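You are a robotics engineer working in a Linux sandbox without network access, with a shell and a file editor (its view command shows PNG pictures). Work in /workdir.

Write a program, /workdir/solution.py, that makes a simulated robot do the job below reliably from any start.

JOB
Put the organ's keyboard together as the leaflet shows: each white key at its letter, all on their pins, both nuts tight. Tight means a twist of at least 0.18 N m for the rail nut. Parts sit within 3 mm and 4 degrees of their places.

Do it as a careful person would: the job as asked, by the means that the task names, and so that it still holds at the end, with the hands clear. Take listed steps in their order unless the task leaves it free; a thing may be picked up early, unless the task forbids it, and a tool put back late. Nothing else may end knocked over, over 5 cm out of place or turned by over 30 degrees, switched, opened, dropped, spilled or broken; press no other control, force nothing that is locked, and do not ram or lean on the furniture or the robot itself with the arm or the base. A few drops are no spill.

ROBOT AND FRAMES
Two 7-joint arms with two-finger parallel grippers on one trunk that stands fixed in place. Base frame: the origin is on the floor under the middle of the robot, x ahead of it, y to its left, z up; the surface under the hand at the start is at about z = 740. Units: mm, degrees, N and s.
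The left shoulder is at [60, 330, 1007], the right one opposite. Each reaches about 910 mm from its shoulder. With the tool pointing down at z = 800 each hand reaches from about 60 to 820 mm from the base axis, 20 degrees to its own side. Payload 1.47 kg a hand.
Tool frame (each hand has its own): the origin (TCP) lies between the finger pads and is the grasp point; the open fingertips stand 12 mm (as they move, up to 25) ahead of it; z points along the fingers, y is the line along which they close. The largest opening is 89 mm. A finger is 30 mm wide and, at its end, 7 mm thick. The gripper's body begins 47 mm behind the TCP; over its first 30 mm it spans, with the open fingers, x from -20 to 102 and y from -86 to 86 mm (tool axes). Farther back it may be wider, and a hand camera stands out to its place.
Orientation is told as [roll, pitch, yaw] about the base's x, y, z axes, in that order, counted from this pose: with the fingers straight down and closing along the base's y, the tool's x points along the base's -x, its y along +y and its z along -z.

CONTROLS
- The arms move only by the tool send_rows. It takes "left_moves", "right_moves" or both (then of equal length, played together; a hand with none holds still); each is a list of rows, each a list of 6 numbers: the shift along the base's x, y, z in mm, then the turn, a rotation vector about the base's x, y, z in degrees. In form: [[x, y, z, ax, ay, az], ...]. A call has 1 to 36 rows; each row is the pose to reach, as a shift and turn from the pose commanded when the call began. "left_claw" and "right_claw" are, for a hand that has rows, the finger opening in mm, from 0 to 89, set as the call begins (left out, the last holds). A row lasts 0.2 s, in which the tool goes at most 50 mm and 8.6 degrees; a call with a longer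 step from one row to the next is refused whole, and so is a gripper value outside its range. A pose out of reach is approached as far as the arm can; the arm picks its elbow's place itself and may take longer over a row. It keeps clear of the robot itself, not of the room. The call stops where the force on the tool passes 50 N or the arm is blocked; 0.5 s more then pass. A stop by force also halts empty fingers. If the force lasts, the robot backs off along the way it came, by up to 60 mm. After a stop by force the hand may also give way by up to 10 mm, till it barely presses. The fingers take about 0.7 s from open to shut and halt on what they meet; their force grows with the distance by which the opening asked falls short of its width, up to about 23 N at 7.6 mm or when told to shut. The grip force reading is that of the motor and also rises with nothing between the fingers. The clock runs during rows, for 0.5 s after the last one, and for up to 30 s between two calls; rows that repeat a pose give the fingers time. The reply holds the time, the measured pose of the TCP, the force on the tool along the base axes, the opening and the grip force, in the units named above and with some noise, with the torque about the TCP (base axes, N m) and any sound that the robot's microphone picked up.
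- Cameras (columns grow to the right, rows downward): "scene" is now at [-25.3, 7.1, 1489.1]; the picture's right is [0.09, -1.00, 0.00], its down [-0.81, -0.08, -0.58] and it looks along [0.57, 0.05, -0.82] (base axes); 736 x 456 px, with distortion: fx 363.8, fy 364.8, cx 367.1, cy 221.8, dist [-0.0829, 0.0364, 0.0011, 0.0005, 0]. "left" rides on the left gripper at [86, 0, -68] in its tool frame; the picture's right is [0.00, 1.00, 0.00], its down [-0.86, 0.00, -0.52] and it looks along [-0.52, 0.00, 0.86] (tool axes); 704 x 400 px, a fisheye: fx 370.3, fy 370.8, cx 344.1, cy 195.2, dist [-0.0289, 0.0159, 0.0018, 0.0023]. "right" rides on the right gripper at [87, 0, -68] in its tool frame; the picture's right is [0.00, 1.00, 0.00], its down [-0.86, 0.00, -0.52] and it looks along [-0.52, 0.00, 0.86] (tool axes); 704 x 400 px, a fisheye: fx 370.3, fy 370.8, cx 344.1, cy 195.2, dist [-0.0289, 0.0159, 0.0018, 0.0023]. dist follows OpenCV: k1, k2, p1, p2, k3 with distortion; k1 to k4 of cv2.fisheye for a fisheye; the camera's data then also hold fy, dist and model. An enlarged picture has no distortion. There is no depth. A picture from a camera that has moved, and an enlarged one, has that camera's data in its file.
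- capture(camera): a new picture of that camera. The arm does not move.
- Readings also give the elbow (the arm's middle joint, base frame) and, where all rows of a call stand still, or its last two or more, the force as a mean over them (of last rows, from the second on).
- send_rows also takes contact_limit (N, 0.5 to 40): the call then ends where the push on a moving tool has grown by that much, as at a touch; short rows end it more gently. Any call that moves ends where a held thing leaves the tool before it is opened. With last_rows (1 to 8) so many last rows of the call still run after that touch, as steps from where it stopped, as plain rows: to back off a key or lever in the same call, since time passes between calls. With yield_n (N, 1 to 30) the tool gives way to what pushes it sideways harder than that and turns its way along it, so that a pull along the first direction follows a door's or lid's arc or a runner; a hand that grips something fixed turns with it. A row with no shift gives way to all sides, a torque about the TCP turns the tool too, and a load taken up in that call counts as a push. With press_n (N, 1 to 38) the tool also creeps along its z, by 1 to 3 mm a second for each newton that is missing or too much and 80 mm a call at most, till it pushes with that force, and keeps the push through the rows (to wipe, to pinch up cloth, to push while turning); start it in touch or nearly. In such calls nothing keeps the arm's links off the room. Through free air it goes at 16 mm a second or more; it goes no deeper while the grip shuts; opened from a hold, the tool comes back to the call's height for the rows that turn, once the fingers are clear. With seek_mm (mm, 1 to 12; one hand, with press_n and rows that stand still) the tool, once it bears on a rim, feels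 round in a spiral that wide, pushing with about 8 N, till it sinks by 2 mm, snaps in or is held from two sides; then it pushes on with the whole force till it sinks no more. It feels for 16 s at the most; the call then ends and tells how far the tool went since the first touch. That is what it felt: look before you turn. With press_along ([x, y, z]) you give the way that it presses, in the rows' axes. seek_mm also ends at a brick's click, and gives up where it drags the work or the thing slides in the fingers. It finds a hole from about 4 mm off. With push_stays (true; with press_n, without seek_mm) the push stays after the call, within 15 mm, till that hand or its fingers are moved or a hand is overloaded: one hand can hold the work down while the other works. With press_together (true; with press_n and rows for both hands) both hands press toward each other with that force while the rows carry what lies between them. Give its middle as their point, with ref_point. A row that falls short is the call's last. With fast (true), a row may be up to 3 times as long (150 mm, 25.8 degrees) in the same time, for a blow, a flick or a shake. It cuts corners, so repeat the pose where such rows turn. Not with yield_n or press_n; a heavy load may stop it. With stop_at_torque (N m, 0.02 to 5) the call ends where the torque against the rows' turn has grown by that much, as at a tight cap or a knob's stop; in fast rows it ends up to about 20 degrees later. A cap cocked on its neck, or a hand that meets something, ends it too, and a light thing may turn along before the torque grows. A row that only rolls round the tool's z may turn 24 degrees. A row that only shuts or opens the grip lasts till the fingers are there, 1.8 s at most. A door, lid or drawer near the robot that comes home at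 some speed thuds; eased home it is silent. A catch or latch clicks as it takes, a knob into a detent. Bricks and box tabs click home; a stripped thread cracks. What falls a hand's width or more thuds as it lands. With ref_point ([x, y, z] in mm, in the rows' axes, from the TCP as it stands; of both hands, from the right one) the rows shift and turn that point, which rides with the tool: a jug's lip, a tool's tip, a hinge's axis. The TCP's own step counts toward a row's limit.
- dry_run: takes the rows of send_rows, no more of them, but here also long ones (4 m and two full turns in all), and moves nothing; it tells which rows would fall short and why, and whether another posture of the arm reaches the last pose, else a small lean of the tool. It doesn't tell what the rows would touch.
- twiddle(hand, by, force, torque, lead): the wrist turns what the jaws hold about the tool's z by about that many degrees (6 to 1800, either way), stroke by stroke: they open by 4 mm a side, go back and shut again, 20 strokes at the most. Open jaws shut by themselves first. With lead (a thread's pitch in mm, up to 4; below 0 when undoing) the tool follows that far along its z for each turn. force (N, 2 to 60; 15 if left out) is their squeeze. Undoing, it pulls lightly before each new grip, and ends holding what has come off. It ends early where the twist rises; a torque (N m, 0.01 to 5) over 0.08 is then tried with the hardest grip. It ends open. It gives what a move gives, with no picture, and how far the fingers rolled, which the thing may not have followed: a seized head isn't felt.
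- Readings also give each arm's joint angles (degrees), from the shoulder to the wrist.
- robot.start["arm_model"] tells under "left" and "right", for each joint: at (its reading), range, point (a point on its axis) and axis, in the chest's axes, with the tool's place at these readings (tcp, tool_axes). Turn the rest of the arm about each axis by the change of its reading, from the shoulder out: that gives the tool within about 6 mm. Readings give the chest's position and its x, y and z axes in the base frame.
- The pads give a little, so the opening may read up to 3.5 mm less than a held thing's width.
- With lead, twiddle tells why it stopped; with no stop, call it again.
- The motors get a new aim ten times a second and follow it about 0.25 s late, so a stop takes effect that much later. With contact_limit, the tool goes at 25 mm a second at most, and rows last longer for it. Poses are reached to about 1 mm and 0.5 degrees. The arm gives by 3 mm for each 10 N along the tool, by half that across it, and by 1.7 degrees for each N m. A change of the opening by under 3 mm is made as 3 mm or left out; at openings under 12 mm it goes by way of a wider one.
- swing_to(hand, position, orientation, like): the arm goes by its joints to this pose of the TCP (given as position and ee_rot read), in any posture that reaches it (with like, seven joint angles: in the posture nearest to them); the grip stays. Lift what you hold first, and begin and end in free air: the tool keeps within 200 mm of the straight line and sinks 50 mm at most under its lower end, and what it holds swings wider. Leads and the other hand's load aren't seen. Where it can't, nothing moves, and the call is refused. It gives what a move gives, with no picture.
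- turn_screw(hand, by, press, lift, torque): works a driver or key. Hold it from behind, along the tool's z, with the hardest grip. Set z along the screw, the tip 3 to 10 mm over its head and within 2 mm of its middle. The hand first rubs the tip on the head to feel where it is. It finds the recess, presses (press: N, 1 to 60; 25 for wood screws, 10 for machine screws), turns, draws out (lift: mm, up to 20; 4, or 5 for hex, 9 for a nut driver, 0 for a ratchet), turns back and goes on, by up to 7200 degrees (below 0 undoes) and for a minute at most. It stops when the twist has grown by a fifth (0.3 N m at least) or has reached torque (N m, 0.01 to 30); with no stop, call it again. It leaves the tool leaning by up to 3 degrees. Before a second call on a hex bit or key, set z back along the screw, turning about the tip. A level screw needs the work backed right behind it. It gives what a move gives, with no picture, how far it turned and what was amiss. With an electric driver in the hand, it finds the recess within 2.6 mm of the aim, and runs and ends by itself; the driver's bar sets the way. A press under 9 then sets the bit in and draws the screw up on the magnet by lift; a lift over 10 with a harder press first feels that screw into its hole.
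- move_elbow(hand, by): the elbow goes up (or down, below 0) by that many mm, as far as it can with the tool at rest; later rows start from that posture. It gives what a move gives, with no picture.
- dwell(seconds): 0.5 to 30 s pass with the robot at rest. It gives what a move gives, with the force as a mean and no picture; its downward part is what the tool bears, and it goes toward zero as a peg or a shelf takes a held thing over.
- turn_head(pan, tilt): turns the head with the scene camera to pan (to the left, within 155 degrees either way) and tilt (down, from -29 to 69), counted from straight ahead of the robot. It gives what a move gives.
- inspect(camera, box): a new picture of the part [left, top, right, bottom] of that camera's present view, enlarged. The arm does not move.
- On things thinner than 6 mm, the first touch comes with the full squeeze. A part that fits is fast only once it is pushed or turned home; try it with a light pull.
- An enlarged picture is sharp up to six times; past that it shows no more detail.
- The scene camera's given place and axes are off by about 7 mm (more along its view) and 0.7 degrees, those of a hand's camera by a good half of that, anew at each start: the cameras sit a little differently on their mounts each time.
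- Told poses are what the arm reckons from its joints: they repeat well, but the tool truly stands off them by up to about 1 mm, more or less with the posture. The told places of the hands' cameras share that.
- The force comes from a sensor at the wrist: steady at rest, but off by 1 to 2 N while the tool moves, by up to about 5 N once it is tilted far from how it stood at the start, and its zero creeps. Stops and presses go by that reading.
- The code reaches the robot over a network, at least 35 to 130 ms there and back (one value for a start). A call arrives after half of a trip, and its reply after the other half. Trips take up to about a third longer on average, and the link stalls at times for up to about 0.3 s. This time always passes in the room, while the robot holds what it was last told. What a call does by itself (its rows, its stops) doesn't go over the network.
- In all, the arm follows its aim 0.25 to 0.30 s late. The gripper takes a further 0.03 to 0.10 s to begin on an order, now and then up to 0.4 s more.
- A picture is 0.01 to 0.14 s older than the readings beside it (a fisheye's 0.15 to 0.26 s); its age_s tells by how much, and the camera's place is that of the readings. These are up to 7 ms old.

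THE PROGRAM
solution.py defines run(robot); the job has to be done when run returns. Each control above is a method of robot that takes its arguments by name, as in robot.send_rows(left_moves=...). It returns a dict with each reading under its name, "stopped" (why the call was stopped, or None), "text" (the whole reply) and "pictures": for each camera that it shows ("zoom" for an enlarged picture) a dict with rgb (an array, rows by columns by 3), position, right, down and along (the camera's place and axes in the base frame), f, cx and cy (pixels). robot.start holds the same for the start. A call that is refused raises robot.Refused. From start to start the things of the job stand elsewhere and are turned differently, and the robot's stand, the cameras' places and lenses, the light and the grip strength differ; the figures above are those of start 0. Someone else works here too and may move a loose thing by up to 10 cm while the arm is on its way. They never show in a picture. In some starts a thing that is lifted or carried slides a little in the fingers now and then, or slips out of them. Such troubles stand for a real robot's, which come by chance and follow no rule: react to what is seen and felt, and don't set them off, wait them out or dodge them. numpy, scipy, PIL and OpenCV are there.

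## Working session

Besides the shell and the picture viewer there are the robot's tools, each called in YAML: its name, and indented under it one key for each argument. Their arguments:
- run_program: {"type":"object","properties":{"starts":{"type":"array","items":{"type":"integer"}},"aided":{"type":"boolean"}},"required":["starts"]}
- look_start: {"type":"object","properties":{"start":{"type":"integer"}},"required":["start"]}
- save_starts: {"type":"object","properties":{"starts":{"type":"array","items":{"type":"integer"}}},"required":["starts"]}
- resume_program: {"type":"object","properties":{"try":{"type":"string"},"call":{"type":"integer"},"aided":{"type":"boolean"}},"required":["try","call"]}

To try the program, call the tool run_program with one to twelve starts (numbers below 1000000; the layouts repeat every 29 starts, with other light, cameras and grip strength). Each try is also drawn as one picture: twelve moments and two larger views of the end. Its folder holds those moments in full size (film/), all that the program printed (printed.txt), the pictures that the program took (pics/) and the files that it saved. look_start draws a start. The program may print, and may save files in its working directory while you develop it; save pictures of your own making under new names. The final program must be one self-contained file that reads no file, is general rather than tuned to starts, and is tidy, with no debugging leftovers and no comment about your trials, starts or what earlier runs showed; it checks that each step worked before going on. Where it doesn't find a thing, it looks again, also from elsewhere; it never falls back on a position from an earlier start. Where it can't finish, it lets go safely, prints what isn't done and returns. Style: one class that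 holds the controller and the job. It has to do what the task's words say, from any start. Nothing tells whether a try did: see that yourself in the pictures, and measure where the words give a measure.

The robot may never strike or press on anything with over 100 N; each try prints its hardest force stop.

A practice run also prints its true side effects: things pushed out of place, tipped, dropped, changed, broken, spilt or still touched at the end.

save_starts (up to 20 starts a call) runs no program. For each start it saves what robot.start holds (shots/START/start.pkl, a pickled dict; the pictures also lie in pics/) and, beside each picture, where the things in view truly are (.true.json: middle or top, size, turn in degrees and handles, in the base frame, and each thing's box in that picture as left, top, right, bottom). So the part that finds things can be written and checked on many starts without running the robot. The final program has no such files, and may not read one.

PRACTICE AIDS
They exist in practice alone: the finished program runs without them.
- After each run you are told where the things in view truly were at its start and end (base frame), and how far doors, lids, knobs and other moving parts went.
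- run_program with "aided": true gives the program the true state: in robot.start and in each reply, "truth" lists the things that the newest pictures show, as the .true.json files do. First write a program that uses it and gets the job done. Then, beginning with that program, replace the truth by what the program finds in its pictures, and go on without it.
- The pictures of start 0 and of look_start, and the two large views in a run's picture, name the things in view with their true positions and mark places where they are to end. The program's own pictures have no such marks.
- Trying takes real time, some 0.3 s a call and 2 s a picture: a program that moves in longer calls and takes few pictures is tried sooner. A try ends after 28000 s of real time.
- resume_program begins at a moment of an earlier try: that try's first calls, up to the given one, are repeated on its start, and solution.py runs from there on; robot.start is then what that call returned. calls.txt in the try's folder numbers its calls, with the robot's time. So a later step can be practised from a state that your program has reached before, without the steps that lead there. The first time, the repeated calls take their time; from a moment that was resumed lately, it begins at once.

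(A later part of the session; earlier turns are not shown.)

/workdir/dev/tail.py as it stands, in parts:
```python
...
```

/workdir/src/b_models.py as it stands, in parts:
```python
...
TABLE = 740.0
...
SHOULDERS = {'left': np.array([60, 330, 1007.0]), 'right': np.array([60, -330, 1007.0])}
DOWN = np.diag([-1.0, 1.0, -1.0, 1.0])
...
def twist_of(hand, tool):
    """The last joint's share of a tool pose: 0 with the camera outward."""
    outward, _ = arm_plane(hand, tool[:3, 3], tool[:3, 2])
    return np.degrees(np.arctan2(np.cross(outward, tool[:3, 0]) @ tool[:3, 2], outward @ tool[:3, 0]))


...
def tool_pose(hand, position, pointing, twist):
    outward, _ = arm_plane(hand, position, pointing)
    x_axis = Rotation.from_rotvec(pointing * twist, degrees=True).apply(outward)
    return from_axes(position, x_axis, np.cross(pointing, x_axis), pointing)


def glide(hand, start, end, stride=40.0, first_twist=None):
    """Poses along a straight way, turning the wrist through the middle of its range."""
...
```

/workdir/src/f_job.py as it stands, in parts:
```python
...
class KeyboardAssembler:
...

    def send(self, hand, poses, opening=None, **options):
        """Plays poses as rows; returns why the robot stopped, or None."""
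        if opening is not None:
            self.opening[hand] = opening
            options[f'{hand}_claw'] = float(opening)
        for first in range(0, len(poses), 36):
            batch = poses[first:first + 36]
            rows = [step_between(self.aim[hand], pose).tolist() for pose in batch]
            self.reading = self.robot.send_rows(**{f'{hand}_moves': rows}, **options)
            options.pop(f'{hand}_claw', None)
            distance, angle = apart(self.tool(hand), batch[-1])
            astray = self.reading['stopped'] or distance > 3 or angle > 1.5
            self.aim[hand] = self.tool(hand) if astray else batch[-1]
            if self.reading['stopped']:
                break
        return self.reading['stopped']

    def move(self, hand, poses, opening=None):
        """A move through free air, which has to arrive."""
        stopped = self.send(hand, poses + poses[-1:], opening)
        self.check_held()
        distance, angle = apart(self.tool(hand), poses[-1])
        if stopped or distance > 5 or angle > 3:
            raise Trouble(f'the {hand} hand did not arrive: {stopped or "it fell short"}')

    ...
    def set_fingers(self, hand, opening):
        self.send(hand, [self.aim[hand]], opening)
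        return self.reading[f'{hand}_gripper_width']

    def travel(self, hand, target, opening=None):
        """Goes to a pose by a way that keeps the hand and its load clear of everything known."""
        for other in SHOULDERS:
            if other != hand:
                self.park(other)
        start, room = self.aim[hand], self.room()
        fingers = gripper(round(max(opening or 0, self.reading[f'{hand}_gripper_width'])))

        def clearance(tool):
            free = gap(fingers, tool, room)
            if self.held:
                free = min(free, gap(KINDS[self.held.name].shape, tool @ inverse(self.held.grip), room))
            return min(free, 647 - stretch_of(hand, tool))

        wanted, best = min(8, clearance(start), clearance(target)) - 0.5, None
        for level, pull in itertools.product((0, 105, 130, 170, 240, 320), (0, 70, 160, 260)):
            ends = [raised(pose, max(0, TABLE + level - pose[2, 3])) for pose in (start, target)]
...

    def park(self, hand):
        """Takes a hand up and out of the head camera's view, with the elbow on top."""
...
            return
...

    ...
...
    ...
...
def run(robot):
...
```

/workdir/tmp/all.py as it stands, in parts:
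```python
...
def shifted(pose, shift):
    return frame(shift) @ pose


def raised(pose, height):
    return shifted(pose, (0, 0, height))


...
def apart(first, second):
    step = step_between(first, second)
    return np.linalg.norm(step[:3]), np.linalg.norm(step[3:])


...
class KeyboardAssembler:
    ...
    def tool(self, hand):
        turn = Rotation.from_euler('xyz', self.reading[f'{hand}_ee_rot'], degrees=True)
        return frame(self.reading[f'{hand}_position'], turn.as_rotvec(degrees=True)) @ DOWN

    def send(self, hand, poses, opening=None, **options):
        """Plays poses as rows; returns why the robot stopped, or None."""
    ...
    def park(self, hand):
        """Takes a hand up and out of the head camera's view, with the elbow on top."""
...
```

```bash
        rest = tool_pose(hand, SHOULDERS[hand] + (200, 0, 230), DOWN[:3, 2], 0)
        if apart(self.aim[hand], rest)[0] < 10:
            return
        twist = twist_of(hand, self.aim[hand])
        last_joint = self.reading[f'{hand}_joint angles'][6] * (-1 if hand == 'left' else 1)
        twist += 360 * round((last_joint - twist) / 360)
        above = self.aim[hand]
        if above[2, 3] < TABLE + 150:
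            self.straight(hand, raised(above, TABLE + 120 - min(above[2, 3], TABLE + 110)))
            above = shifted(self.aim[hand], (-np.clip(above[0, 3] - 450, 0, 150), 0, 60))
            self.straight(hand, above)
        self.send(hand, glide(hand, self.aim[hand], rest, 45, twist), 30)
        self.straighten(hand, rest)

    def straighten(self, hand, pose):
        """Swings the arm, high in free air, to its plainest posture for a pose, if it is far from that."""
        joints = self.reading[f'{hand}_joint angles']
        if max(abs(joints[2]), abs(joints[4])) > 30 or apart(self.tool(hand), pose)[0] > 5:
            turn = Rotation.from_matrix((pose @ DOWN)[:3, :3]).as_euler('xyz', degrees=True)
            self.reading = self.robot.swing_to(hand=hand, position=pose[:3, 3].tolist(), orientation=turn.tolist(),
                                               like=[0, -40, 0, 110, 0, 110, 0])
            self.aim[hand] = self.tool(hand)

    def settle(self, hand, place):
        """Brings the held part to a place as exactly as the joints' friction lets it."""
        target = place @ self.held.grip
        aim = target
        for _ in range(5):
            self.straight(hand, aim)
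            error = misplaced(self.held.name, self.tool(hand) @ inverse(self.held.grip), place)
            if abs(error[:, :2]).max() < 0.45 and abs(error[:, 2]).max() < 1.2:
                return
            step = 0.7 * step_between(self.tool(hand), target)
            aim = frame(aim[:3, 3] + step[:3], step[3:]) @ frame(-aim[:3, 3]) @ aim

    # ---- what is known of the room

    def room(self, without=None):
        """Points on everything in the way, each with the margin to keep from it."""
        clouds = [(carry(self.leaflet, LEAFLET.cloud), 10), (self.clutter, 8), (carry(self.bed, BED.cloud), 0.5)]
        clouds += [(carry(part.pose, KINDS[part.name].shape.cloud), 0.5)
                   for part in self.fitted + self.loose if part is not without]
        return Record(points=np.concatenate([np.c_[cloud, np.full(len(cloud), margin)] for cloud, margin in clouds]),
                      walls=(self.table[0] - 20, self.table[1] + 20))

    def blockers(self, without=None):
        """All that can hide something in a picture."""
        things = [(gripper(round(self.reading[f'{hand}_gripper_width'])), self.tool(hand)) for hand in SHOULDERS]
        things += [(shape, pose) for shape, pose in ((BED, self.bed), (LEAFLET, self.leaflet)) if shape is not without]
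        return things + solids_of(part for part in self.fitted + self.loose if part is not without)

    # ---- looking

    def picture(self, camera, box):
        view = make_view(self.robot.inspect(camera=camera, box=[float(side) for side in box])['pictures']['zoom'])
        view.pose = view.pose @ self.mount[camera]
        return view

    def overview(self, pan, tilt):
        """The table from the head camera, stitched from enlarged pictures."""
        for hand in SHOULDERS:
            self.park(hand)
        self.reading = self.robot.turn_head(pan=pan, tilt=tilt)
        boxes = [(0, 0, 736, 456)] + [(x, y, x + 246, y + 152) for y in (75, 210) for x in (10, 245, 480)]
        return stitch([self.picture('scene', box) for box in boxes], 1100)

    def close_up(self, hand, points):
        """A hand camera's picture that holds as much of the points as it can."""
        lens = self.lenses[hand]
        local = carry(inverse(self.tool(hand) @ HAND_CAMERA), points)
        slopes = (local[:, :2] / np.maximum(local[:, 2:], 10)).clip(-1.2, 1.2)
        middle = ((slopes.min(0) + slopes.max(0)) / 2).clip(-0.5, 0.5)
        half = np.clip(np.ptp(slopes, axis=0).max() * 0.55, 0.4, 0.95)
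        rays = middle + [(-half, 0), (half, 0), (0, 0)]
        radius = np.linalg.norm(rays, axis=1, keepdims=True) + 1e-9
        pixels = lens['f'] * np.arctan(radius) * rays / radius + (lens['cx'], lens['cy'])
        row = np.clip((pixels[:, 1].min() + pixels[:, 1].max()) / 2, 8, 392)
        return self.picture(hand, (max(pixels[0, 0], 0), row - 8, min(pixels[1, 0], 704), row + 8))

    def get_bearings(self):
        """Finds table, organ and leaflet, calibrates the three cameras on the organ, and finds the parts."""
        for pan, tilt in ((0, 53), (12, 47), (-12, 47)):
            view = self.overview(pan, tilt)
            try:
                seen = self.bed = find_bed(view)
                self.table, self.leaflet = find_table(view), find_leaflet(view, seen)
                break
            except Trouble as trouble:
                print(f'{trouble}; looking again')
        else:
            raise Trouble('organ and leaflet were not found')
        self.bed = flat(*seen[:2, 3], TABLE, yaw_of(seen))
        beds = [self.calibrate(hand) for hand in SHOULDERS]
        self.bed = flat(*np.mean(beds, axis=0))
        self.mount['scene'] = inverse(view.pose) @ self.bed @ inverse(seen) @ view.pose
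        view.pose = view.pose @ self.mount['scene']
        self.table, self.leaflet = find_table(view), find_leaflet(view, self.bed)
        self.park('right')
        self.take_stock(view)

    def calibrate(self, hand):
        """Finds how a hand's camera sits from views all round the organ; returns the organ's x, y, z and yaw."""
        sightings, guess = [], self.bed
        for twist, height in ((-135, 150), (-45, 150), (45, 150), (135, 150), (90, 190), (0, 190), (-90, 190)):
            if len(sightings) >= 4:
                break
            tool = tool_pose(hand, carry(self.bed, (-85, 0, height)), DOWN[:3, 2], twist) @ frame((30, 0, 0))
            while stretch_of(hand, tool) > 625 or gap(gripper(89), tool, self.room()) < 20:
                tool = tool_pose(hand, tool[:3, 3] + 10 * unit(SHOULDERS[hand] - tool[:3, 3]), DOWN[:3, 2], twist)
            self.travel(hand, tool, 89)
            view, blockers = self.close_up(hand, carry(guess, BED.corners)), self.blockers(BED)
            pose = search(view, BED, guess, blockers, (around(28, 2), around(28, 2), around(12, 4), STILL, STILL, around(1.5, 1.5)))
            found = fit(view, BED, pose, blockers, (10, 10, 10, 2, 2, 2), (10, 8, 6, 4, 3, 2, 2))
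            if found.support > 0.45:
                sightings.append((view.pose, inverse(view.pose) @ found.pose))
        if len(sightings) < 3:
            raise Trouble(f'the {hand} camera does not make out the organ')

        def misfit(x):
            errors = [step_between(camera @ frame(x[:3], x[3:6]) @ seen, flat(*x[6:])) / (0.6, 0.6, 0.6, 0.15, 0.15, 0.15)
                      for camera, seen in sightings]
            return np.concatenate([*errors, x[:6] / (8, 8, 8, 1, 1, 1), [(x[8] - TABLE) / 0.3]])

        x = optimize.least_squares(misfit, np.r_[np.zeros(6), self.bed[:3, 3], yaw_of(self.bed)], loss='soft_l1').x
        self.mount[hand] = frame(x[:3], x[3:6])
        return x[6:]

    def take_stock(self, view):
        self.loose = []
        wanted = [seat.name for seat in self.open_seats]
        self.loose, self.clutter = find_parts(view, wanted, self.blockers(), self.table)

    def search_for(self, name):
        """Looks over the table afresh, from several head poses if need be, until a part of this kind shows."""
        for pan, tilt in ((0, 53), (20, 50), (-20, 50)):
            self.take_stock(self.overview(pan, tilt))
            if any(part.name == name for part in self.loose):
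                return
        raise Trouble(f'no {name} part is in sight')

    def sight(self, hand, part):
        """Measures a loose part with the hand camera above it, and makes sure of its kind."""
        view = self.close_up(hand, carry(part.pose, KINDS[part.name].shape.corners * 1.1))
        names = [seat.name for seat in self.open_seats if seat.name in WHITE_KEYS]
        reach = (9, 9, 15 if part.name == 'nut' else 3)
        found = match(view, names if part.name in names else [part.name], middle_of(part.name, part.pose),
                      self.blockers(part), reach)[0]
        if found.support < 0.5:
            self.loose = [other for other in self.loose if other is not part]
            raise Trouble(f'the {part.name} part is no longer where it was seen')
        for other in self.loose:
            if other.name == found.name != part.name:
                other.name = part.name
                break
        part.name, part.pose = found.name, found.pose

    def bed_in(self, view, blockers):
        """The organ's pose as this very picture shows it, so that the arm's and the camera's errors cancel."""
        pose = search(view, BED, self.bed, blockers, (around(3, 0.6), around(3, 0.6), around(2, 1), STILL, STILL, STILL))
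        return fit(view, BED, pose, blockers, (1.5, 1.5, 1.5, 0.2, 0.2, 0.2), (5, 4, 3, 2, 2), self.bed).pose

    def measure_held(self, hand, view):
        """Finds how the part lies in the fingers; it may have slid along them or tipped between them."""
        shape, tool = KINDS[self.held.name].shape, self.tool(hand)
        blockers, expected = self.blockers()[:2], tool @ inverse(self.held.grip)
        fits = []
        for reach, rise, tip in ((2, 2, 2), (24, 9, 21)):
            offsets = around(reach, 1 + reach / 40), around(0.6, 0.6), around(rise, 1 + rise / 20), STILL, around(tip, 1 + tip / 40), STILL
            pose = search(view, shape, expected, blockers, offsets)
            fits.append(fit(view, shape, pose, blockers, (2, 0.7, 1, 0.5, 1.5, 0.5), (5, 4, 3, 2, 2)))
            if fits[-1].support > 0.62:
                break
        found = max(fits, key=lambda each: each.support)
        if found.support < 0.4:
            raise Trouble(f'the {self.held.name} part does not lie in the fingers as it should')
        self.held.grip = inverse(found.pose) @ tool

    def check_held(self):
        if self.held and self.reading[f'{self.held.hand}_gripper_width'] < KINDS[self.held.name].width - 4.5:
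            name, self.held = self.held.name, None
            raise Trouble(f'the {name} part slipped out of the fingers')

    # ---- planning

    def approach(self, hand, part, grip, room, skew=0):
        """The tool pose and the opening to take a part with a grip, or None if that cannot be done."""
        kind, pivot = KINDS[part.name], flat(grip.hold)
        tool = part.pose @ pivot @ flat(yaw=skew) @ inverse(pivot) @ grip.pose
        if not (reaches(hand, tool) and reaches(hand, raised(tool, LOOK_HEIGHT))):
            return None
        if gap(gripper(LOOK_OPENING), raised(tool, LOOK_HEIGHT), room) < 4:
            return None
        for spare in (9, 5) if skew == 0 else (25, 35, 45, 55):
            opening = round(kind.width + spare)
            if gap(gripper(opening), tool, room) > 1:
                return Record(hand=hand, part=part, grip=grip, tool=tool, opening=opening, skew=skew,
                              cost=grip.cost + 8 * (spare == 5) + abs(skew) + self.strain(hand, tool))
        return None

    @staticmethod
    def strain(hand, tool):
        return max(0, abs(twist_of(hand, tool)) - 135) / 3 + max(0, stretch_of(hand, tool) - 620) / 4

    def release_height(self, hand, name, grip, place, entry, room):
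        """How far above its place a part must be let go for the fingers to stay clear, or None."""
        tool, fingers = place @ grip, gripper(round(KINDS[name].width + 4.5))
        if reaches(hand, tool) and reaches(hand, raised(tool, entry + 20)):
            for height in span(0, 18 if name == 'strip' else 13, 1):
                if gap(fingers, raised(tool, height), room) > 0.6:
                    return height
        return None

    def deliveries(self, seat):
        """For each hand and steady grip, the cheapest way to put a part on a seat with it."""
        room, ways = self.room(), []
        for hand, grip in itertools.product(SHOULDERS, grips_for(seat.name)):
            if abs(grip.pitch) > 25 or grip.cost > 38:
                continue
            options = []
            for pose in seat.poses:
                height = self.release_height(hand, seat.name, grip.pose, self.bed @ pose, seat.entry, room)
                if height is not None:
                    cost = height + self.strain(hand, self.bed @ pose @ grip.pose)
                    options.append(Record(hand=hand, grip=grip, pose=pose, cost=cost))
            ways += sorted(options, key=lambda way: way.cost)[:1]
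        return sorted(ways, key=lambda way: way.cost + way.grip.cost)

    def direct_plan(self, part, ways, room):
        """The cheapest way to take a part such that it can go straight to its seat, or None."""
        best = None
        for way in ways:
            if best and way.cost + way.grip.cost >= best.cost:
                break
            plan = self.approach(way.hand, part, way.grip, room)
            if plan:
                plan.cost, plan.seat_pose = plan.cost + way.cost, way.pose
                best = plan if best is None or plan.cost < best.cost else best
        return best

    def free_places(self, name, near, room):
        """Poses on the bare table in front of the robot, the nearest first."""
        shape = KINDS[name].shape
        spots = sorted(itertools.product(span(340, 620, 40), around(360, 40)),
                       key=lambda spot: np.hypot(*(spot - near[:2, 3])))
        for (x, y), yaw in itertools.product(spots, STILL if name == 'nut' else range(0, 360, 30)):
            place = flat(x, y, TABLE, yaw) @ frame(-shape.middle * (1, 1, 0))
            footprint = carry(place, shape.cloud)[:, :2]
            near_by = room.points[np.hypot(*(room.points[:, :2] - (x, y)).T) < shape.size[0] / 2 + 40]
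            local = carry(inverse(place), near_by[:, :3])
            if footprint[:, 0].min() > self.table[0][0] + 40 and not (
                    abs(local - shape.middle)[:, :2] < shape.size[:2] / 2 + 25).all(1).any():
                yield from (place @ flat(yaw=turn) for turn in (range(0, 360, 30) if name == 'nut' else STILL))

    def resting_place(self, hand, name, grip, ways, room):
        """A free place to put a part down with this grip, from which it can go straight to its seat."""
        for place in self.free_places(name, flat(470, SHOULDERS[hand][1] / 3), room):
            tool = place @ grip
            if (reaches(hand, raised(tool, LOOK_HEIGHT)) and reaches(hand, tool) and self.strain(hand, tool) == 0
                    and gap(gripper(round(KINDS[name].width + 12)), raised(tool, 5), room) > 4):
                plan = self.direct_plan(Record(name=name, pose=place), ways, room)
                if plan and plan.cost < ways[0].cost + ways[0].grip.cost + 12:
                    return place
        return None

    def fetch_plan(self, part, room):
        """The cheapest way to take a part at all; a skew grip turns it on the table as the fingers close."""
        shape, others, best = KINDS[part.name].shape, self.room(without=part), None
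        for grip, skew, hand in itertools.product(grips_for(part.name), (0, 15, -15, 30, -30, 45, -45), SHOULDERS):
            if best and grip.cost + abs(skew) >= best.cost or skew and part.name == 'nut':
                continue
            plan, pivot = self.approach(hand, part, grip, room, skew), flat(grip.hold)
            if plan and (best is None or plan.cost < best.cost) and all(
                    gap(shape, raised(part.pose @ pivot @ flat(yaw=turn) @ inverse(pivot), 3), others) > 2
                    for turn in np.linspace(0, skew, abs(skew) // 5 + 1)[1:]):
                best, best.seat_pose = plan, None
        return best

    def plan(self, parts, ways):
        room = self.room()
        plans = [plan for part in parts if (plan := self.direct_plan(part, ways, room))]
        plans = plans or [plan for part in parts if (plan := self.fetch_plan(part, room))]
        if not plans:
            raise Trouble(f'no hand can get at the {parts[0].name} part')
        return min(plans, key=lambda plan: plan.cost)

    # ---- handling one part

    def pick_up(self, seat, ways):
        """Finds a part for a seat, takes it and lifts it clear; returns the plan it followed."""
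        if not any(part.name == seat.name for part in self.loose):
            self.search_for(seat.name)
        plan = self.plan([part for part in self.loose if part.name == seat.name], ways)
        part, looked = plan.part, None
        while looked != plan.hand:
            looked = plan.hand
            self.travel(looked, raised(plan.tool, LOOK_HEIGHT), LOOK_OPENING)
            self.sight(looked, part)
            if part.name != seat.name:
                raise Trouble(f'the key taken for {seat.name} is {part.name}')
            same_hand = self.direct_plan(part, [way for way in ways if way.hand == looked], self.room())
            plan = same_hand or self.plan([part], ways)
        hand, kind = plan.hand, KINDS[part.name]
        self.travel(hand, raised(plan.tool, 40), plan.opening)
        self.loose = [other for other in self.loose if other is not part]
        if self.lower(hand, plan.tool, 5) > 2.5:
            raise Trouble(f'a finger landed on something by the {part.name} part')
        width = self.set_fingers(hand, 0)
        if not -3.5 < width - kind.width < 2.5:
            self.set_fingers(hand, plan.opening)
            raise Trouble(f'the fingers closed to {width} mm, not on the {part.name} part')
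        self.held = Record(name=part.name, hand=hand, grip=plan.grip.pose)
        self.straight(hand, raised(self.aim[hand], 42), stride=10)
        self.measure_held(hand, self.close_up(hand, self.held_corners()))
        return plan

    def held_corners(self):
        return carry(self.tool(self.held.hand) @ inverse(self.held.grip), KINDS[self.held.name].shape.corners)

    def let_go(self, hand, rise):
        """Opens the fingers a little and draws them up; returns the part as it was left."""
        part = Record(name=self.held.name, pose=self.tool(hand) @ inverse(self.held.grip))
        self.held = None
        self.set_fingers(hand, self.reading[f'{hand}_gripper_width'] + 4.5)
        self.straight(hand, raised(self.aim[hand], rise), stride=12)
        return part

    def put_down(self, ways):
        """Lays the held part on a free spot of the table."""
        hand, name = self.held.hand, self.held.name
        place = self.resting_place(hand, name, self.held.grip, ways, self.room())
        if place is None:
            raise Trouble(f'there is no room to put the {name} part down')
        self.travel(hand, raised(place, 42) @ self.held.grip)
        self.lower(hand, raised(place, -2) @ self.held.grip, 2.5)
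        part = self.let_go(hand, 45)
        part.pose = flat(*part.pose[:2, 3], TABLE, yaw_of(part.pose))
        self.loose.append(part)

    def put_on(self, seat, pose):
        """Lines the held part up with its seat by eye, lets it down and lets go; returns it as it was left."""
        hand, name = self.held.hand, self.held.name
        self.travel(hand, self.bed @ raised(pose, seat.entry + 4) @ self.held.grip)
        for _ in range(3):
            view = self.close_up(hand, np.r_[self.held_corners(), carry(self.bed, BED.corners)])
            self.measure_held(hand, view)
            in_hand = self.tool(hand) @ inverse(self.held.grip)
            place = self.bed_in(view, self.blockers(BED) + [(KINDS[name].shape, in_hand)]) @ shifted(pose, (0, seat.bias, 0))
            height = self.release_height(hand, name, self.held.grip, self.bed @ pose, seat.entry, self.room())
            if height is None:
                raise Trouble(f'the {name} part has slid too far in the fingers')
            self.settle(hand, raised(place, seat.entry))
            if abs(misplaced(name, in_hand, raised(place, seat.entry + 4))).max() < 4:
                break
        left_over = self.lower(hand, raised(self.aim[hand], height - seat.entry), 3)
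        if left_over + height > seat.entry - 14 + 4 * (name == 'nut'):
            self.straight(hand, raised(self.aim[hand], 14), stride=8)
            raise Trouble(f'the {seat.label} did not slide down')
        return self.let_go(hand, 50)

    def find_on_seat(self, hand, name, pose):
        """Looks at a part that was let go over a seat; returns where it lies in the bed's frame, or None."""
        self.set_fingers(hand, LOOK_OPENING)
        shape = KINDS[name].shape
        view = self.close_up(hand, np.r_[carry(self.bed @ pose, shape.corners), carry(self.bed, BED.corners)])
        bed = self.bed_in(view, self.blockers(BED) + [(shape, self.bed @ pose)])
        blockers = [(solid, bed @ inverse(self.bed) @ place) for solid, place in self.blockers()]
        start = search(view, shape, bed @ pose, blockers, (around(1, 0.5), around(1, 0.5), STILL, STILL, STILL, STILL))
        fits = [fit(view, shape, start, blockers, (1, 1, 1, 1, 0.7, 0.5), (4, 3, 2, 2))]
        start = search(view, shape, bed @ pose, blockers,
                       (around(3, 1), around(3, 1), span(0, 24, 1.5), STILL, around(10, 1.25), around(1.5, 1.5)))
        fits.append(fit(view, shape, start, blockers, (2, 2, 2, 4, 2, 2), (4, 3, 2, 2)))
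        found = fits[1] if fits[1].support > fits[0].support + 0.05 else fits[0]
        return inverse(bed) @ found.pose if found.support > 0.4 else None

    def fill(self, seat):
        """One attempt to get a part onto a seat; True if it sits there."""
        ways = self.deliveries(seat)
        if not ways:
            raise Trouble(f'no hand can reach the seat of the {seat.label}')
        plan = self.pick_up(seat, ways)
        if plan.seat_pose is None:
            self.put_down(ways)
            return False
        self.put_on(seat, plan.seat_pose)
        found = self.find_on_seat(plan.hand, seat.name, plan.seat_pose)
        if found is None:
            raise Trouble(f'the {seat.label} is not on its seat')
        part = Record(name=seat.name, pose=self.bed @ found)
        if np.linalg.norm(misplaced(seat.name, found, plan.seat_pose), axis=1).max() > 2.5:
            self.loose.append(part)
            raise Trouble(f'the {seat.label} does not sit right')
        self.fitted.append(part)
        if seat.name == 'nut':
            self.tighten(part)
        return True

    # ---- the nuts

    def stroke_plan(self, nut):
        """The hand, grip and sweep for turning a nut in strokes; the tool leans if the stud is far off."""
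        room, best = self.room(without=nut), None
        for sweep, grip, hand in itertools.product((120, 90, 60), grips_for('nut'), SHOULDERS):
            cost = grip.cost + (120 - sweep) / 3
            if best and cost >= best.cost or abs(grip.pitch) > 25:
                continue
            tools = [raised(nut.pose, rise) @ flat(yaw=-turn) @ grip.pose for turn in span(0, sweep, 15) for rise in (0, -7)]
            twists = [twist_of(hand, tool) for tool in tools]
            cost += max(self.strain(hand, tool) for tool in tools) + abs(np.mean(twists)) / 50
            if (np.ptp(twists) < 180 and (best is None or cost < best.cost) and reaches(hand, raised(tools[0], 40))
                    and all(reaches(hand, tool) and gap(gripper(34), tool, room) > 0.5 for tool in tools)):
                best = Record(hand=hand, grip=grip.pose, sweep=sweep, cost=cost)
        if best is None:
            raise Trouble('no hand can turn the nut')
        return best

    def tighten(self, nut):
        plan = self.stroke_plan(nut)
        hand = plan.hand
        self.travel(hand, raised(nut.pose @ plan.grip, 40), 34)
        view = self.close_up(hand, carry(self.bed, BED.corners))
        place = self.bed_in(view, self.blockers(BED)) @ inverse(self.bed) @ nut.pose
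        place = flat(*place[:3, 3], yaw_of(place))
        self.lower(hand, place @ plan.grip, 5)
        for _ in range(10 * 360 // plan.sweep):
            self.set_fingers(hand, 0)
            turn = [raised(place, -angle / 360) @ flat(yaw=-angle) @ plan.grip for angle in span(0, plan.sweep, 6)]
            stopped = self.send(hand, turn[1:], stop_at_torque=self.TIGHT)
            self.set_fingers(hand, 34)
            if stopped:
                break
            place = raised(place, -plan.sweep / 360)
            self.move(hand, [place @ flat(yaw=-angle) @ plan.grip for angle in span(0, plan.sweep, 8)[-2::-1]])
        self.straight(hand, raised(self.aim[hand], 45))

    # ---- the job

    def run(self):
        self.get_bearings()
        while self.open_seats:
            seat = self.open_seats[0]
            if self.fill(seat):
                self.open_seats.pop(0)
        for hand in SHOULDERS:
            self.park(hand)


def run(robot):
    KeyboardAssembler(robot).run()
EOF
cat > dev/tail.py <<'EOF'


# ======== development harness ========
import pickle, time, base64, zlib, traceback
np.set_printoptions(precision=2, suppress=True, linewidth=200)
DEV = Record(calls=0, n=0, t0=time.time(), job=None, fits=[], views={})
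_fit = fit
def fit(view, shape, pose, blockers, *a, **k):
    r = _fit(view, shape, pose, blockers, *a, **k)
    if getattr(view, 'tag', None): DEV.fits.append((view, shape, r, blockers))
    return r
def _name(shape):
    return 'bed' if shape is BED else next((n for n, k in KINDS.items() if k.shape is shape), '?')
def _flush():
    if not DEV.fits: return
    view = DEV.fits[0][0]; best = {}
    for v, s, r, b in DEV.fits:
        k = s is BED
        if k not in best or r.support > best[k][1].support: best[k] = (s, r, b)
    print('   fit', view.tag, ' '.join(f'{_name(s)}:{r.support:.2f}' + (f'/{r.seen}' if any(r is x[1] for x in best.values()) else '') for v, s, r, b in DEV.fits))
    im = np.ascontiguousarray((255 * (view.rgb / 255) ** .75).astype(np.uint8)[..., ::-1])
    for k, (s, r, b) in best.items():
        for u in project(view, carry(r.pose, visible_edges(view, s, r.pose, b)[0])): cv2.circle(im, (int(u[0] + .5), int(u[1] + .5)), 1, (255, 255, 0) if k else (0, 255, 0), -1)
    cv2.imwrite(f'fit_{view.tag}.jpg', im, [cv2.IMWRITE_JPEG_QUALITY, 88]); DEV.fits = []
class Spy:
    def __init__(s, robot): s.r = robot; s.start = robot.start; s.Refused = robot.Refused
    def __getattr__(s, name):
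        def call(**k):
            _flush(); DEV.calls += 1
            r = getattr(s.r, name)(**k)
            if r.get('stopped') and 'as much as was asked' not in r['stopped']: print('   STOP', DEV.calls, r['stopped'][:140])
            if r.get('sound'): print('   SOUND', DEV.calls, r['sound'])
            for line in r.get('text', '').split('\n'):
                if any(w in line for w in ('thud', 'crack', 'click', 'hear')): print('   HEARD', DEV.calls, line[:120])
            return r
        return call
def _state(job): return {k: v for k, v in job.__dict__.items() if k != 'robot'}
def _wrap(name, show):
    old = getattr(KeyboardAssembler, name)
    def new(self, *a, **k):
        t = time.time(); r = old(self, *a, **k); _flush()
        text = show(self, r, *a, **k)
        if text is not None: print(f'[{DEV.calls} t={self.reading["t"]:.0f} real={time.time() - DEV.t0:.0f}] {name}: {text}')
        return r
    setattr(KeyboardAssembler, name, new)
def _tag(self, view, hand, points):
    view.tag = f'{DEV.calls:04d}'
    pickle.dump(dict(state=_light(self), hand=hand, f=view.f, centre=view.centre, pose=view.pose), open(f'view_{view.tag}.pkl', 'wb'))
def _light(self):
    s = _state(self); s['reading'] = {k: v for k, v in s['reading'].items() if k not in ('pictures', 'truth', 'arm_model')}
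    s['lenses'] = {c: {k: v for k, v in p.items() if k != 'rgb'} for c, p in s['lenses'].items()}
    return s
def _j(self, h): return np.round(self.reading[h + '_joint angles']).astype(int).tolist()
_wrap('close_up', _tag)
_wrap('calibrate', lambda s, r, h: f'{h} bed {r} mount {s.mount[h][:3, 3]} {turn_of(s.mount[h])}')
_wrap('take_stock', lambda s, r, v: ' '.join(f'{p.name}{middle_of(p.name, p.pose)[:2, 3].round().astype(int).tolist()}{p.support:.2f}' for p in s.loose) + f' clutter {len(s.clutter)}')
_wrap('pick_up', lambda s, p, *a: f'{p.part.name} {p.hand} hold {p.grip.hold} pitch {p.grip.pitch} skew {p.skew} twist {twist_of(p.hand, p.tool):.0f} direct {p.seat_pose is not None} width {s.reading[p.hand + "_gripper_width"]} slid {step_between(inverse(p.grip.pose), inverse(s.held.grip))} {_j(s, p.hand)}')
_wrap('settle', lambda s, r, h, place: f'{misplaced(s.held.name, s.tool(h) @ inverse(s.held.grip), place).ravel()} {_j(s, h)}')
_wrap('lower', lambda s, r, h, t, l: f'left {r:.1f} F {s.reading[h + "_force"]} stop {bool(s.reading["stopped"])}' if s.held or s.reading['stopped'] else None)
_wrap('bed_in', lambda s, r, *a: f'{step_between(s.bed, r)}')
_wrap('find_on_seat', lambda s, r, h, n, p: f'{n} {None if r is None else misplaced(n, r, p).ravel()}')
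_old_fill = KeyboardAssembler.fill
def _fill(self, seat):
    pickle.dump(_light(self), open(f'state_{DEV.calls:04d}.pkl', 'wb')); print(f'--- {seat.label} (call {DEV.calls})')
    return _old_fill(self, seat)
KeyboardAssembler.fill = _fill
def run(robot):
    spy = Spy(robot)
    if RESUME is None: job = KeyboardAssembler(spy)
    else:
        job = KeyboardAssembler.__new__(KeyboardAssembler); job.__dict__.update(pickle.loads(zlib.decompress(base64.b64decode(RESUME)))); job.robot = spy
        DEV.calls = RESUME_CALL; job.get_bearings = lambda: None
    DEV.job = job
    try: (EXTRA or type(job).run)(job)
    except Exception: traceback.print_exc(limit=-4)
    finally: _flush()
EXTRA = None
EOF
cat > dev/build.py <<'EOF'
"build.py final | dev [RUN CALL] [extra.py]"
import sys,glob,base64,zlib
src=''.join(open(f).read() for f in sorted(glob.glob('/workdir/src/*.py')))
if sys.argv[1]=='dev':
    a=[x for x in sys.argv[2:] if not x.endswith('.py')]
    src+=open('/workdir/dev/tail.py').read()
    if a: src+=f"RESUME={base64.b64encode(zlib.compress(open(f'/workdir/runs/{a[0]}/state_{int(a[1]):04d}.pkl','rb').read()))!r}\nRESUME_CALL={int(a[1])}\n"
    else: src+='RESUME=None\n'
    for x in sys.argv[2:]:
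        if x.endswith('.py'): src+=open(x).read()
open('/workdir/solution.py','w').write(src); compile(src,'solution.py','exec')
EOF
python3 dev/t_find.py 012_start16 013_start8 && python3 dev/build.py dev && python3 - <<'EOF'
import sys; sys.path.insert(0,'dev')
from viz import *
k=S.KINDS['nut']
for p in (0,25,-25,45):
    g=S.make_grip(k,0,p,0); c=S.carry(g,S.gripper(25).solids[0]); print(p,c[np.argsort(c[:,2])[:4:2]])
EOF
```

```text
012_start16 t 20 bed [748.66 154.32 746.26] [ 0.33 -0.53 -0.13] leaf [821.68  89.41 742.73] [-0.02 -0.51  2.52] (array([ 207.  , -487.94]), array([1053.,  798.])) 80 17
    C:0.84 black:0.82 D:0.89 black:0.83 E:0.85 F:0.89 black:0.72 G:0.89 black:0.81 A:0.92 black:0.86 B:0.88 wide C:0.96 strip:0.69 rail:0.90 nut:0.81[[-1.  0.] -14] [np.float64(0.81), np.float64(0.78)]
013_start8 t 21 bed [740.51 142.32 748.45] [ 0.07 -0.42 -0.49] leaf [852.26  83.6  744.07] [-0.23 -0.05  2.97] (array([ 198., -501.]), array([1059.,  786.])) 116 17
    C:0.86 black:0.81 D:0.91 black:0.76 E:0.86 F:0.85 black:0.64 G:0.89 black:0.78 A:0.86 black:0.68 B:0.85 wide C:0.87 strip:0.66 rail:0.87 nut:0.74[[-1.  1.] -14] [np.float64(0.74), np.float64(0.73)]
0 [[ 15.    20.     8.02]
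 [-15.    12.5    8.02]]
25 [[ 8.24 20.    3.79]
 [12.04 12.5  11.95]]
-25 [[ -8.24  20.     3.79]
 [-12.04  12.5   11.95]]
45 [[ 3.62 20.    2.51]
 [ 9.98 12.5   8.88]]
```

run_program:
  starts: [0]

```text
start 0: the program ran to its end; ended at 105 s after 37 calls; force stops 0; side effects: keys white is still touched; picture: runs/014_start0/film.png
truly, at the start (base frame, mm): white organ key middle [570.0, -332.0, 749.0], turned -99.0 degrees; black organ key middle [610.0, 332.0, 754.0], turned -88.0 degrees; white organ key middle [526.0, 284.0, 749.0], turned -81.0 degrees; black organ key middle [632.0, 181.0, 754.0], turned -91.0 degrees; white organ key middle [549.0, 133.0, 749.0], turned 99.0 degrees; white organ key middle [605.0, -539.0, 749.0], turned 150.0 degrees; black organ key middle [627.0, -282.0, 754.0], turned -87.0 degrees; white organ key middle [668.0, 375.0, 749.0], turned -96.0 degrees; black organ key middle [615.0, -385.0, 754.0], turned -88.0 degrees; white organ key middle [582.0, -425.0, 749.0], turned -87.0 degrees; black organ key middle [813.0, -255.0, 754.0], turned 127.0 degrees; white organ key middle [593.0, 224.0, 749.0], turned 94.0 degrees; wide organ key middle [593.0, -229.0, 749.0], turned 98.0 degrees; front strip middle [380.0, -37.0, 751.0], turned -117.0 degrees; hold-down rail middle [505.0, 438.0, 746.0], turned 4.0 degrees; rail nut middle [829.0, -398.0, 748.0], turned -107.0 degrees
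truly, at the end (base frame, mm): white organ key middle [615.0, 33.0, 805.0], turned -90.0 degrees; black organ key middle [610.0, 332.0, 754.0], turned -88.0 degrees; white organ key middle [526.0, 284.0, 749.0], turned -81.0 degrees; black organ key middle [632.0, 181.0, 754.0], turned -91.0 degrees; white organ key middle [549.0, 133.0, 749.0], turned 99.0 degrees; white organ key middle [605.0, -539.0, 749.0], turned 150.0 degrees; black organ key middle [627.0, -282.0, 754.0], turned -87.0 degrees; white organ key middle [668.0, 375.0, 749.0], turned -96.0 degrees; black organ key middle [615.0, -385.0, 754.0], turned -88.0 degrees; white organ key middle [582.0, -425.0, 749.0], turned -87.0 degrees; black organ key middle [813.0, -255.0, 754.0], turned 127.0 degrees; white organ key middle [593.0, 224.0, 749.0], turned 94.0 degrees; wide organ key middle [593.0, -229.0, 749.0], turned 98.0 degrees; front strip middle [380.0, -37.0, 751.0], turned -117.0 degrees; hold-down rail middle [505.0, 438.0, 746.0], turned 4.0 degrees; rail nut middle [829.0, -398.0, 748.0], turned -107.0 degrees
   fit 0012 bed:0.85/514
   fit 0014 bed:0.75/502
   fit 0016 bed:0.82/582
   fit 0018 bed:0.79/597
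[18 t=32 real=33] calibrate: left bed [740.92 -49.59 740.     0.1 ] mount [-2.42  1.09  3.17] [-0.15  0.59  0.21]
   fit 0022 bed:0.75/603
   fit 0024 bed:0.79/507
   fit 0026 bed:0.76/577
   fit 0028 bed:0.82/508
[28 t=62 real=60] calibrate: right bed [739.85 -51.01 740.01   0.18] mount [-0.47 -1.09 11.72] [-0.18 -0.04 -0.04]
[29 t=68 real=83] take_stock: G[668, 376]0.93 D[527, 283]0.93 F[609, -540]0.91 A[584, -426]0.90 B[594, 224]0.89 C[572, -333]0.89 wide C[596, -230]0.87 E[550, 133]0.86 rail[505, 438]0.94 strip[380, -38]0.74 black[814, -255]0.85 black[632, 181]0.82 black[628, -282]0.81 black[610, 331]0.81 black[616, -386]0.76 nut[830, -397]0.81 nut[733, -397]0.80 clutter 143
--- key C (call 29)
   fit 0031 C:0.90/131 D:0.60 E:0.60 F:0.49 G:0.36 A:0.30 B:0.32 wide C:0.60
   fit 0036 C:0.87/79
[36 t=101 real=108] pick_up: C right hold -80 pitch 0 skew 0 twist 9 direct True width 13.2 slid [ 0.28  1.01 -0.38  0.03  0.09 -0.08] [124, -37, -118, 116, -42, 53, 37]
Traceback (most recent call last):
  File "solution.py", line 1169, in fill
    self.put_on(seat, plan.seat_pose)
    ~~~~~~~~~~~^^^^^^^^^^^^^^^^^^^^^^
  File "solution.py", line 1127, in put_on
    self.travel(hand, self.bed @ raised(pose, seat.entry + 4) @ self.held.grip)
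    ~~~~~~~~~~~^^^^^^^^^^^^^^^^^^^^^^^^^^^^^^^^^^^^^^^^^^^^^^^^^^^^^^^^^^^^^^^^
  File "solution.py", line 782, in travel
    self.move(hand, poses or [target], opening)
    ~~~~~~~~~^^^^^^^^^^^^^^^^^^^^^^^^^^^^^^^^^^
  File "solution.py", line 734, in move
    raise Trouble(f'the {hand} hand did not arrive: {stopped or "it fell short"}')
RuntimeError: the right hand did not arrive: it fell short
```

```bash
cd /workdir && cat > dev/x1.py <<'EOF'
def EXTRA(job):
    def go(h,T,tag,n=4):
        P=glide(h,job.aim[h],T,45); print(tag)
        for i in range(0,len(P),n):
            job.send(h,P[i:i+n]); print('    ',job.tool(h)[:3,3].round(),round(twist_of(h,job.tool(h))),_j(job,h),np.round(job.reading[h+'_elbow']))
    h='right'; D=DOWN[:3,2]
    job.park('left'); job.park(h); print(_j(job,h))
    go(h,tool_pose(h,np.array([570,-332,850.]),D,9),'park->work')
    go(h,tool_pose(h,np.array([570,-332,850.]),D,140),'twist',9)
    go(h,tool_pose(h,np.array([570,-332,850.]),D,-140),'twist',12)
    go(h,tool_pose(h,np.array([650,0,850.]),D,0),'organ',9)
    go(h,tool_pose(h,np.array([370,-250,850.]),D,90),'near')
    go(h,tool_pose(h,np.array([650,0,850.]),D,0),'organ')
    go(h,tool_pose(h,SHOULDERS[h]+(200,0,230),D,0),'park')
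    go(h,tool_pose(h,np.array([650,0,850.]),D,-135),'organ')
EOF
python3 dev/build.py dev dev/x1.py
```

```text
(no output)
```

run_program:
  starts: [0]

```text
start 0: the program ran to its end; ended at 63 s after 31 calls; force stops 0; side effects: none; picture: runs/015_start0/film.png
truly, at the start (base frame, mm): white organ key middle [570.0, -332.0, 749.0], turned -99.0 degrees; black organ key middle [610.0, 332.0, 754.0], turned -88.0 degrees; white organ key middle [526.0, 284.0, 749.0], turned -81.0 degrees; black organ key middle [632.0, 181.0, 754.0], turned -91.0 degrees; white organ key middle [549.0, 133.0, 749.0], turned 99.0 degrees; white organ key middle [605.0, -539.0, 749.0], turned 150.0 degrees; black organ key middle [627.0, -282.0, 754.0], turned -87.0 degrees; white organ key middle [668.0, 375.0, 749.0], turned -96.0 degrees; black organ key middle [615.0, -385.0, 754.0], turned -88.0 degrees; white organ key middle [582.0, -425.0, 749.0], turned -87.0 degrees; black organ key middle [813.0, -255.0, 754.0], turned 127.0 degrees; white organ key middle [593.0, 224.0, 749.0], turned 94.0 degrees; wide organ key middle [593.0, -229.0, 749.0], turned 98.0 degrees; front strip middle [380.0, -37.0, 751.0], turned -117.0 degrees; hold-down rail middle [505.0, 438.0, 746.0], turned 4.0 degrees; rail nut middle [829.0, -398.0, 748.0], turned -107.0 degrees
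truly, at the end (base frame, mm): white organ key middle [570.0, -332.0, 749.0], turned -99.0 degrees; black organ key middle [610.0, 332.0, 754.0], turned -88.0 degrees; white organ key middle [526.0, 284.0, 749.0], turned -81.0 degrees; black organ key middle [632.0, 181.0, 754.0], turned -91.0 degrees; white organ key middle [549.0, 133.0, 749.0], turned 99.0 degrees; white organ key middle [605.0, -539.0, 749.0], turned 150.0 degrees; black organ key middle [627.0, -282.0, 754.0], turned -87.0 degrees; white organ key middle [668.0, 375.0, 749.0], turned -96.0 degrees; black organ key middle [615.0, -385.0, 754.0], turned -88.0 degrees; white organ key middle [582.0, -425.0, 749.0], turned -87.0 degrees; black organ key middle [813.0, -255.0, 754.0], turned 127.0 degrees; white organ key middle [593.0, 224.0, 749.0], turned 94.0 degrees; wide organ key middle [593.0, -229.0, 749.0], turned 98.0 degrees; front strip middle [380.0, -37.0, 751.0], turned -117.0 degrees; hold-down rail middle [505.0, 438.0, 746.0], turned 4.0 degrees; rail nut middle [829.0, -398.0, 748.0], turned -107.0 degrees
[-13, -41, 5, 105, 4, 116, -7]
park->work
     [ 364. -331. 1108.] 3 [-14, -33, 9, 124, 5, 90, -3] [ -52. -294. 1280.]
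     [ 467. -331.  979.] 6 [-15, -13, 14, 128, 3, 64, 3] [  49. -315. 1304.]
     [ 571. -332.  849.] 9 [-13, 17, 14, 117, -6, 47, 13] [ 192. -348. 1273.]
twist
     [ 570. -332.  850.] 78 [-4, 16, 4, 117, -1, 47, 79] [ 192. -335. 1274.]
     [ 570. -331.  850.] 140 [2, 16, -2, 117, 1, 47, 140] [ 191. -328. 1274.]
twist
     [ 570. -332.  850.] 47 [-9, 16, 9, 117, -3, 47, 49] [ 192. -342. 1274.]
     [ 570. -332.  849.] -47 [-22, 17, 23, 117, -9, 47, -40] [ 191. -361. 1273.]
     [ 570. -332.  850.] -140 [-34, 20, 36, 117, -16, 48, -129] [ 192. -382. 1269.]
organ
     [ 618. -133.  850.] -56 [-1, 33, 25, 95, -16, 56, -46] [ 259. -312. 1228.]
     [650.   1. 850.] 0 [20, 50, 15, 65, -13, 67, 6] [ 295. -229. 1159.]
near
     [575. -67. 850.] 24 [17, 28, 12, 100, -7, 53, 29] [ 232. -267. 1241.]
     [ 501. -134.  850.] 48 [16, 11, 8, 124, -2, 45, 50] [ 162. -293. 1284.]
     [ 426. -200.  850.] 72 [14, -5, 5, 144, 1, 41, 71] [  86. -318. 1303.]
     [ 370. -250.  850.] 90 [10, -18, 4, 157, 2, 41, 88] [  17. -333. 1302.]
organ
     [ 445. -183.  850.] 66 [15, 0, 6, 139, 0, 42, 66] [ 107. -312. 1300.]
     [ 519. -116.  850.] 42 [16, 16, 9, 118, -4, 47, 45] [ 182. -285. 1275.]
     [594. -50. 850.] 18 [18, 33, 13, 92, -9, 56, 23] [ 249. -258. 1225.]
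     [650.   0. 850.] 0 [20, 50, 15, 64, -12, 68, 6] [ 296. -227. 1157.]
park
     [546. -87. 954.] 0 [11, 15, 18, 101, -5, 65, 4] [ 180. -291. 1277.]
     [ 442. -176. 1056.] 0 [6, -14, 14, 116, 4, 77, -3] [  38. -320. 1304.]
     [ 339. -264. 1160.] 0 [1, -34, 8, 115, 4, 98, -6] [ -60. -325. 1279.]
     [ 261. -329. 1236.] 0 [-4, -40, 2, 105, 1, 116, -2] [ -90. -318. 1264.]
organ
     [ 316. -282. 1181.] -19 [6, -36, 2, 113, 1, 103, -21] [ -71. -342. 1274.]
     [ 372. -236. 1127.] -38 [14, -28, 2, 117, 1, 91, -40] [ -30. -350. 1290.]
     [ 428. -189. 1071.] -58 [19, -16, 2, 117, 0, 80, -58] [  29. -339. 1303.]
     [ 484. -141. 1016.] -77 [22, -3, 2, 112, 0, 71, -77] [  95. -314. 1302.]
     [539. -94. 961.] -96 [22, 13, 4, 102, -1, 65, -96] [ 165. -283. 1281.]
     [594. -48. 905.] -116 [22, 30, 7, 87, -4, 64, -113] [ 233. -252. 1236.]
     [650.  -0. 849.] -135 [23, 49, 10, 65, -8, 67, -131] [ 291. -222. 1160.]
```

```bash
cd /workdir && python3 - <<'EOF'
s=open('src/f_job.py').read()
s=s.replace('''                self.park(other)
        start, room''','''                self.park(other)
        self.raise_elbow(hand)
        if abs(self.joints(hand)[2]) > 60:
            self.park(hand)
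        start, room''')
s=s.replace('''    def send(self, hand''','''    def joints(self, hand):
        return self.reading[f'{hand}_joint angles']

    def width(self, hand):
        return self.reading[f'{hand}_gripper_width']

    def send(self, hand''')
i=s.index('    def park(self'); j=s.index('    def settle(')
s=s[:i]+'''    def raise_elbow(self, hand):
        """An elbow that has drifted sideways would wind up the shoulder on the next long move."""
        if abs(self.joints(hand)[2]) > 18:
            self.reading = self.robot.move_elbow(hand=hand, by=150)

    def park(self, hand):
        """Takes a hand up and out of the head camera's view, and sets its arm in the plainest posture."""
        rest = tool_pose(hand, SHOULDERS[hand] + (200, 0, 230), DOWN[:3, 2], 0)
        if apart(self.aim[hand], rest)[0] < 10:
            return
        if self.aim[hand][2, 3] < TABLE + 200:
            self.send(hand, glide(hand, self.aim[hand], raised(self.aim[hand], max(0, TABLE + 115 - self.aim[hand][2, 3]))))
            back = shifted(self.aim[hand], (-np.clip(self.aim[hand][0, 3] - 450, 0, 150), 0, 60))
            self.send(hand, glide(hand, self.aim[hand], back))
            self.raise_elbow(hand)
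        twist = twist_of(hand, self.aim[hand])
        twist += 360 * round((self.joints(hand)[6] * (-1 if hand == 'left' else 1) - twist) / 360)
        self.send(hand, glide(hand, self.aim[hand], rest, 45, twist), None if self.held else 30)
        if abs(self.joints(hand)[2]) > 10 or apart(self.tool(hand), rest)[0] > 5:
            turn = Rotation.from_matrix((rest @ DOWN)[:3, :3]).as_euler('xyz', degrees=True)
            self.reading = self.robot.swing_to(hand=hand, position=rest[:3, 3].tolist(), orientation=turn.tolist(),
                                               like=[0, -40, 0, 105, 0, 115, 0])
            self.aim[hand] = self.tool(hand)

'''+s[j:]
s=s.replace("self.reading[f'{hand}_gripper_width']","self.width(hand)").replace("        return self.width(hand)\n\n    def send","        return self.reading[f'{hand}_gripper_width']\n\n    def send").replace("self.reading[f'{self.held.hand}_gripper_width']","self.width(self.held.hand)")
open('src/f_job.py','w').write(s)
s=open('dev/tail.py').read()
s=s.replace("            if r.get('sound')","            if name in ('move_elbow', 'swing_to'): print('   ', name, DEV.calls, _j(DEV.job, k['hand']), '->', np.round(r[k['hand'] + '_joint angles']).astype(int).tolist(), np.round(np.subtract(r[k['hand'] + '_position'], DEV.job.reading[k['hand'] + '_position']), 1))\n            if r.get('sound')")
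s=s.replace("def run(robot):\n    spy","def run(robot):\n    import builtins; log = open('log.txt', 'w', buffering=1); global print\n    print = lambda *a: builtins.print(*a, file=log)\n    spy")
s=s.replace("traceback.print_exc(limit=-4)","print(traceback.format_exc(limit=-4)); builtins.print(traceback.format_exc(limit=-1))")
open('dev/tail.py','w').write(s)
EOF
grep -n "def width" -A2 src/f_job.py; python3 dev/build.py dev
```

```text
29:    def width(self, hand):
30-        return self.reading[f'{hand}_gripper_width']
31-
```

run_program:
  starts: [0]

```text
start 0: the program ran to its end; ended at 204 s after 96 calls; force stops 0; side effects: keys white is still touched; picture: runs/016_start0/film.png
truly, at the start (base frame, mm): white organ key middle [570.0, -332.0, 749.0], turned -99.0 degrees; black organ key middle [610.0, 332.0, 754.0], turned -88.0 degrees; white organ key middle [526.0, 284.0, 749.0], turned -81.0 degrees; black organ key middle [632.0, 181.0, 754.0], turned -91.0 degrees; white organ key middle [549.0, 133.0, 749.0], turned 99.0 degrees; white organ key middle [605.0, -539.0, 749.0], turned 150.0 degrees; black organ key middle [627.0, -282.0, 754.0], turned -87.0 degrees; white organ key middle [668.0, 375.0, 749.0], turned -96.0 degrees; black organ key middle [615.0, -385.0, 754.0], turned -88.0 degrees; white organ key middle [582.0, -425.0, 749.0], turned -87.0 degrees; black organ key middle [813.0, -255.0, 754.0], turned 127.0 degrees; white organ key middle [593.0, 224.0, 749.0], turned 94.0 degrees; wide organ key middle [593.0, -229.0, 749.0], turned 98.0 degrees; front strip middle [380.0, -37.0, 751.0], turned -117.0 degrees; hold-down rail middle [505.0, 438.0, 746.0], turned 4.0 degrees; rail nut middle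 [829.0, -398.0, 748.0], turned -107.0 degrees
truly, at the end (base frame, mm): white organ key middle [665.0, 32.0, 771.0], turned -90.0 degrees; black organ key middle [610.0, 332.0, 754.0], turned -88.0 degrees; white organ key middle [665.0, 8.0, 771.0], turned -90.0 degrees; black organ key middle [632.0, 181.0, 754.0], turned -91.0 degrees; white organ key middle [662.0, -17.0, 794.0], turned -91.0 degrees; white organ key middle [605.0, -539.0, 749.0], turned 150.0 degrees; black organ key middle [627.0, -282.0, 754.0], turned -87.0 degrees; white organ key middle [668.0, 375.0, 749.0], turned -96.0 degrees; black organ key middle [615.0, -385.0, 754.0], turned -88.0 degrees; white organ key middle [582.0, -425.0, 749.0], turned -87.0 degrees; black organ key middle [813.0, -255.0, 754.0], turned 127.0 degrees; white organ key middle [593.0, 224.0, 749.0], turned 94.0 degrees; wide organ key middle [593.0, -229.0, 749.0], turned 98.0 degrees; front strip middle [380.0, -37.0, 751.0], turned -117.0 degrees; hold-down rail middle [505.0, 438.0, 746.0], turned 4.0 degrees; rail nut middle [829.0, -398.0, 748.0], turned -107.0 degrees
Traceback (most recent call last):
  File "solution.py", line 1143, in put_on
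    raise Trouble(f'the {name} part has slid too far in the fingers')
RuntimeError: the E part has slid too far in the fingers
```

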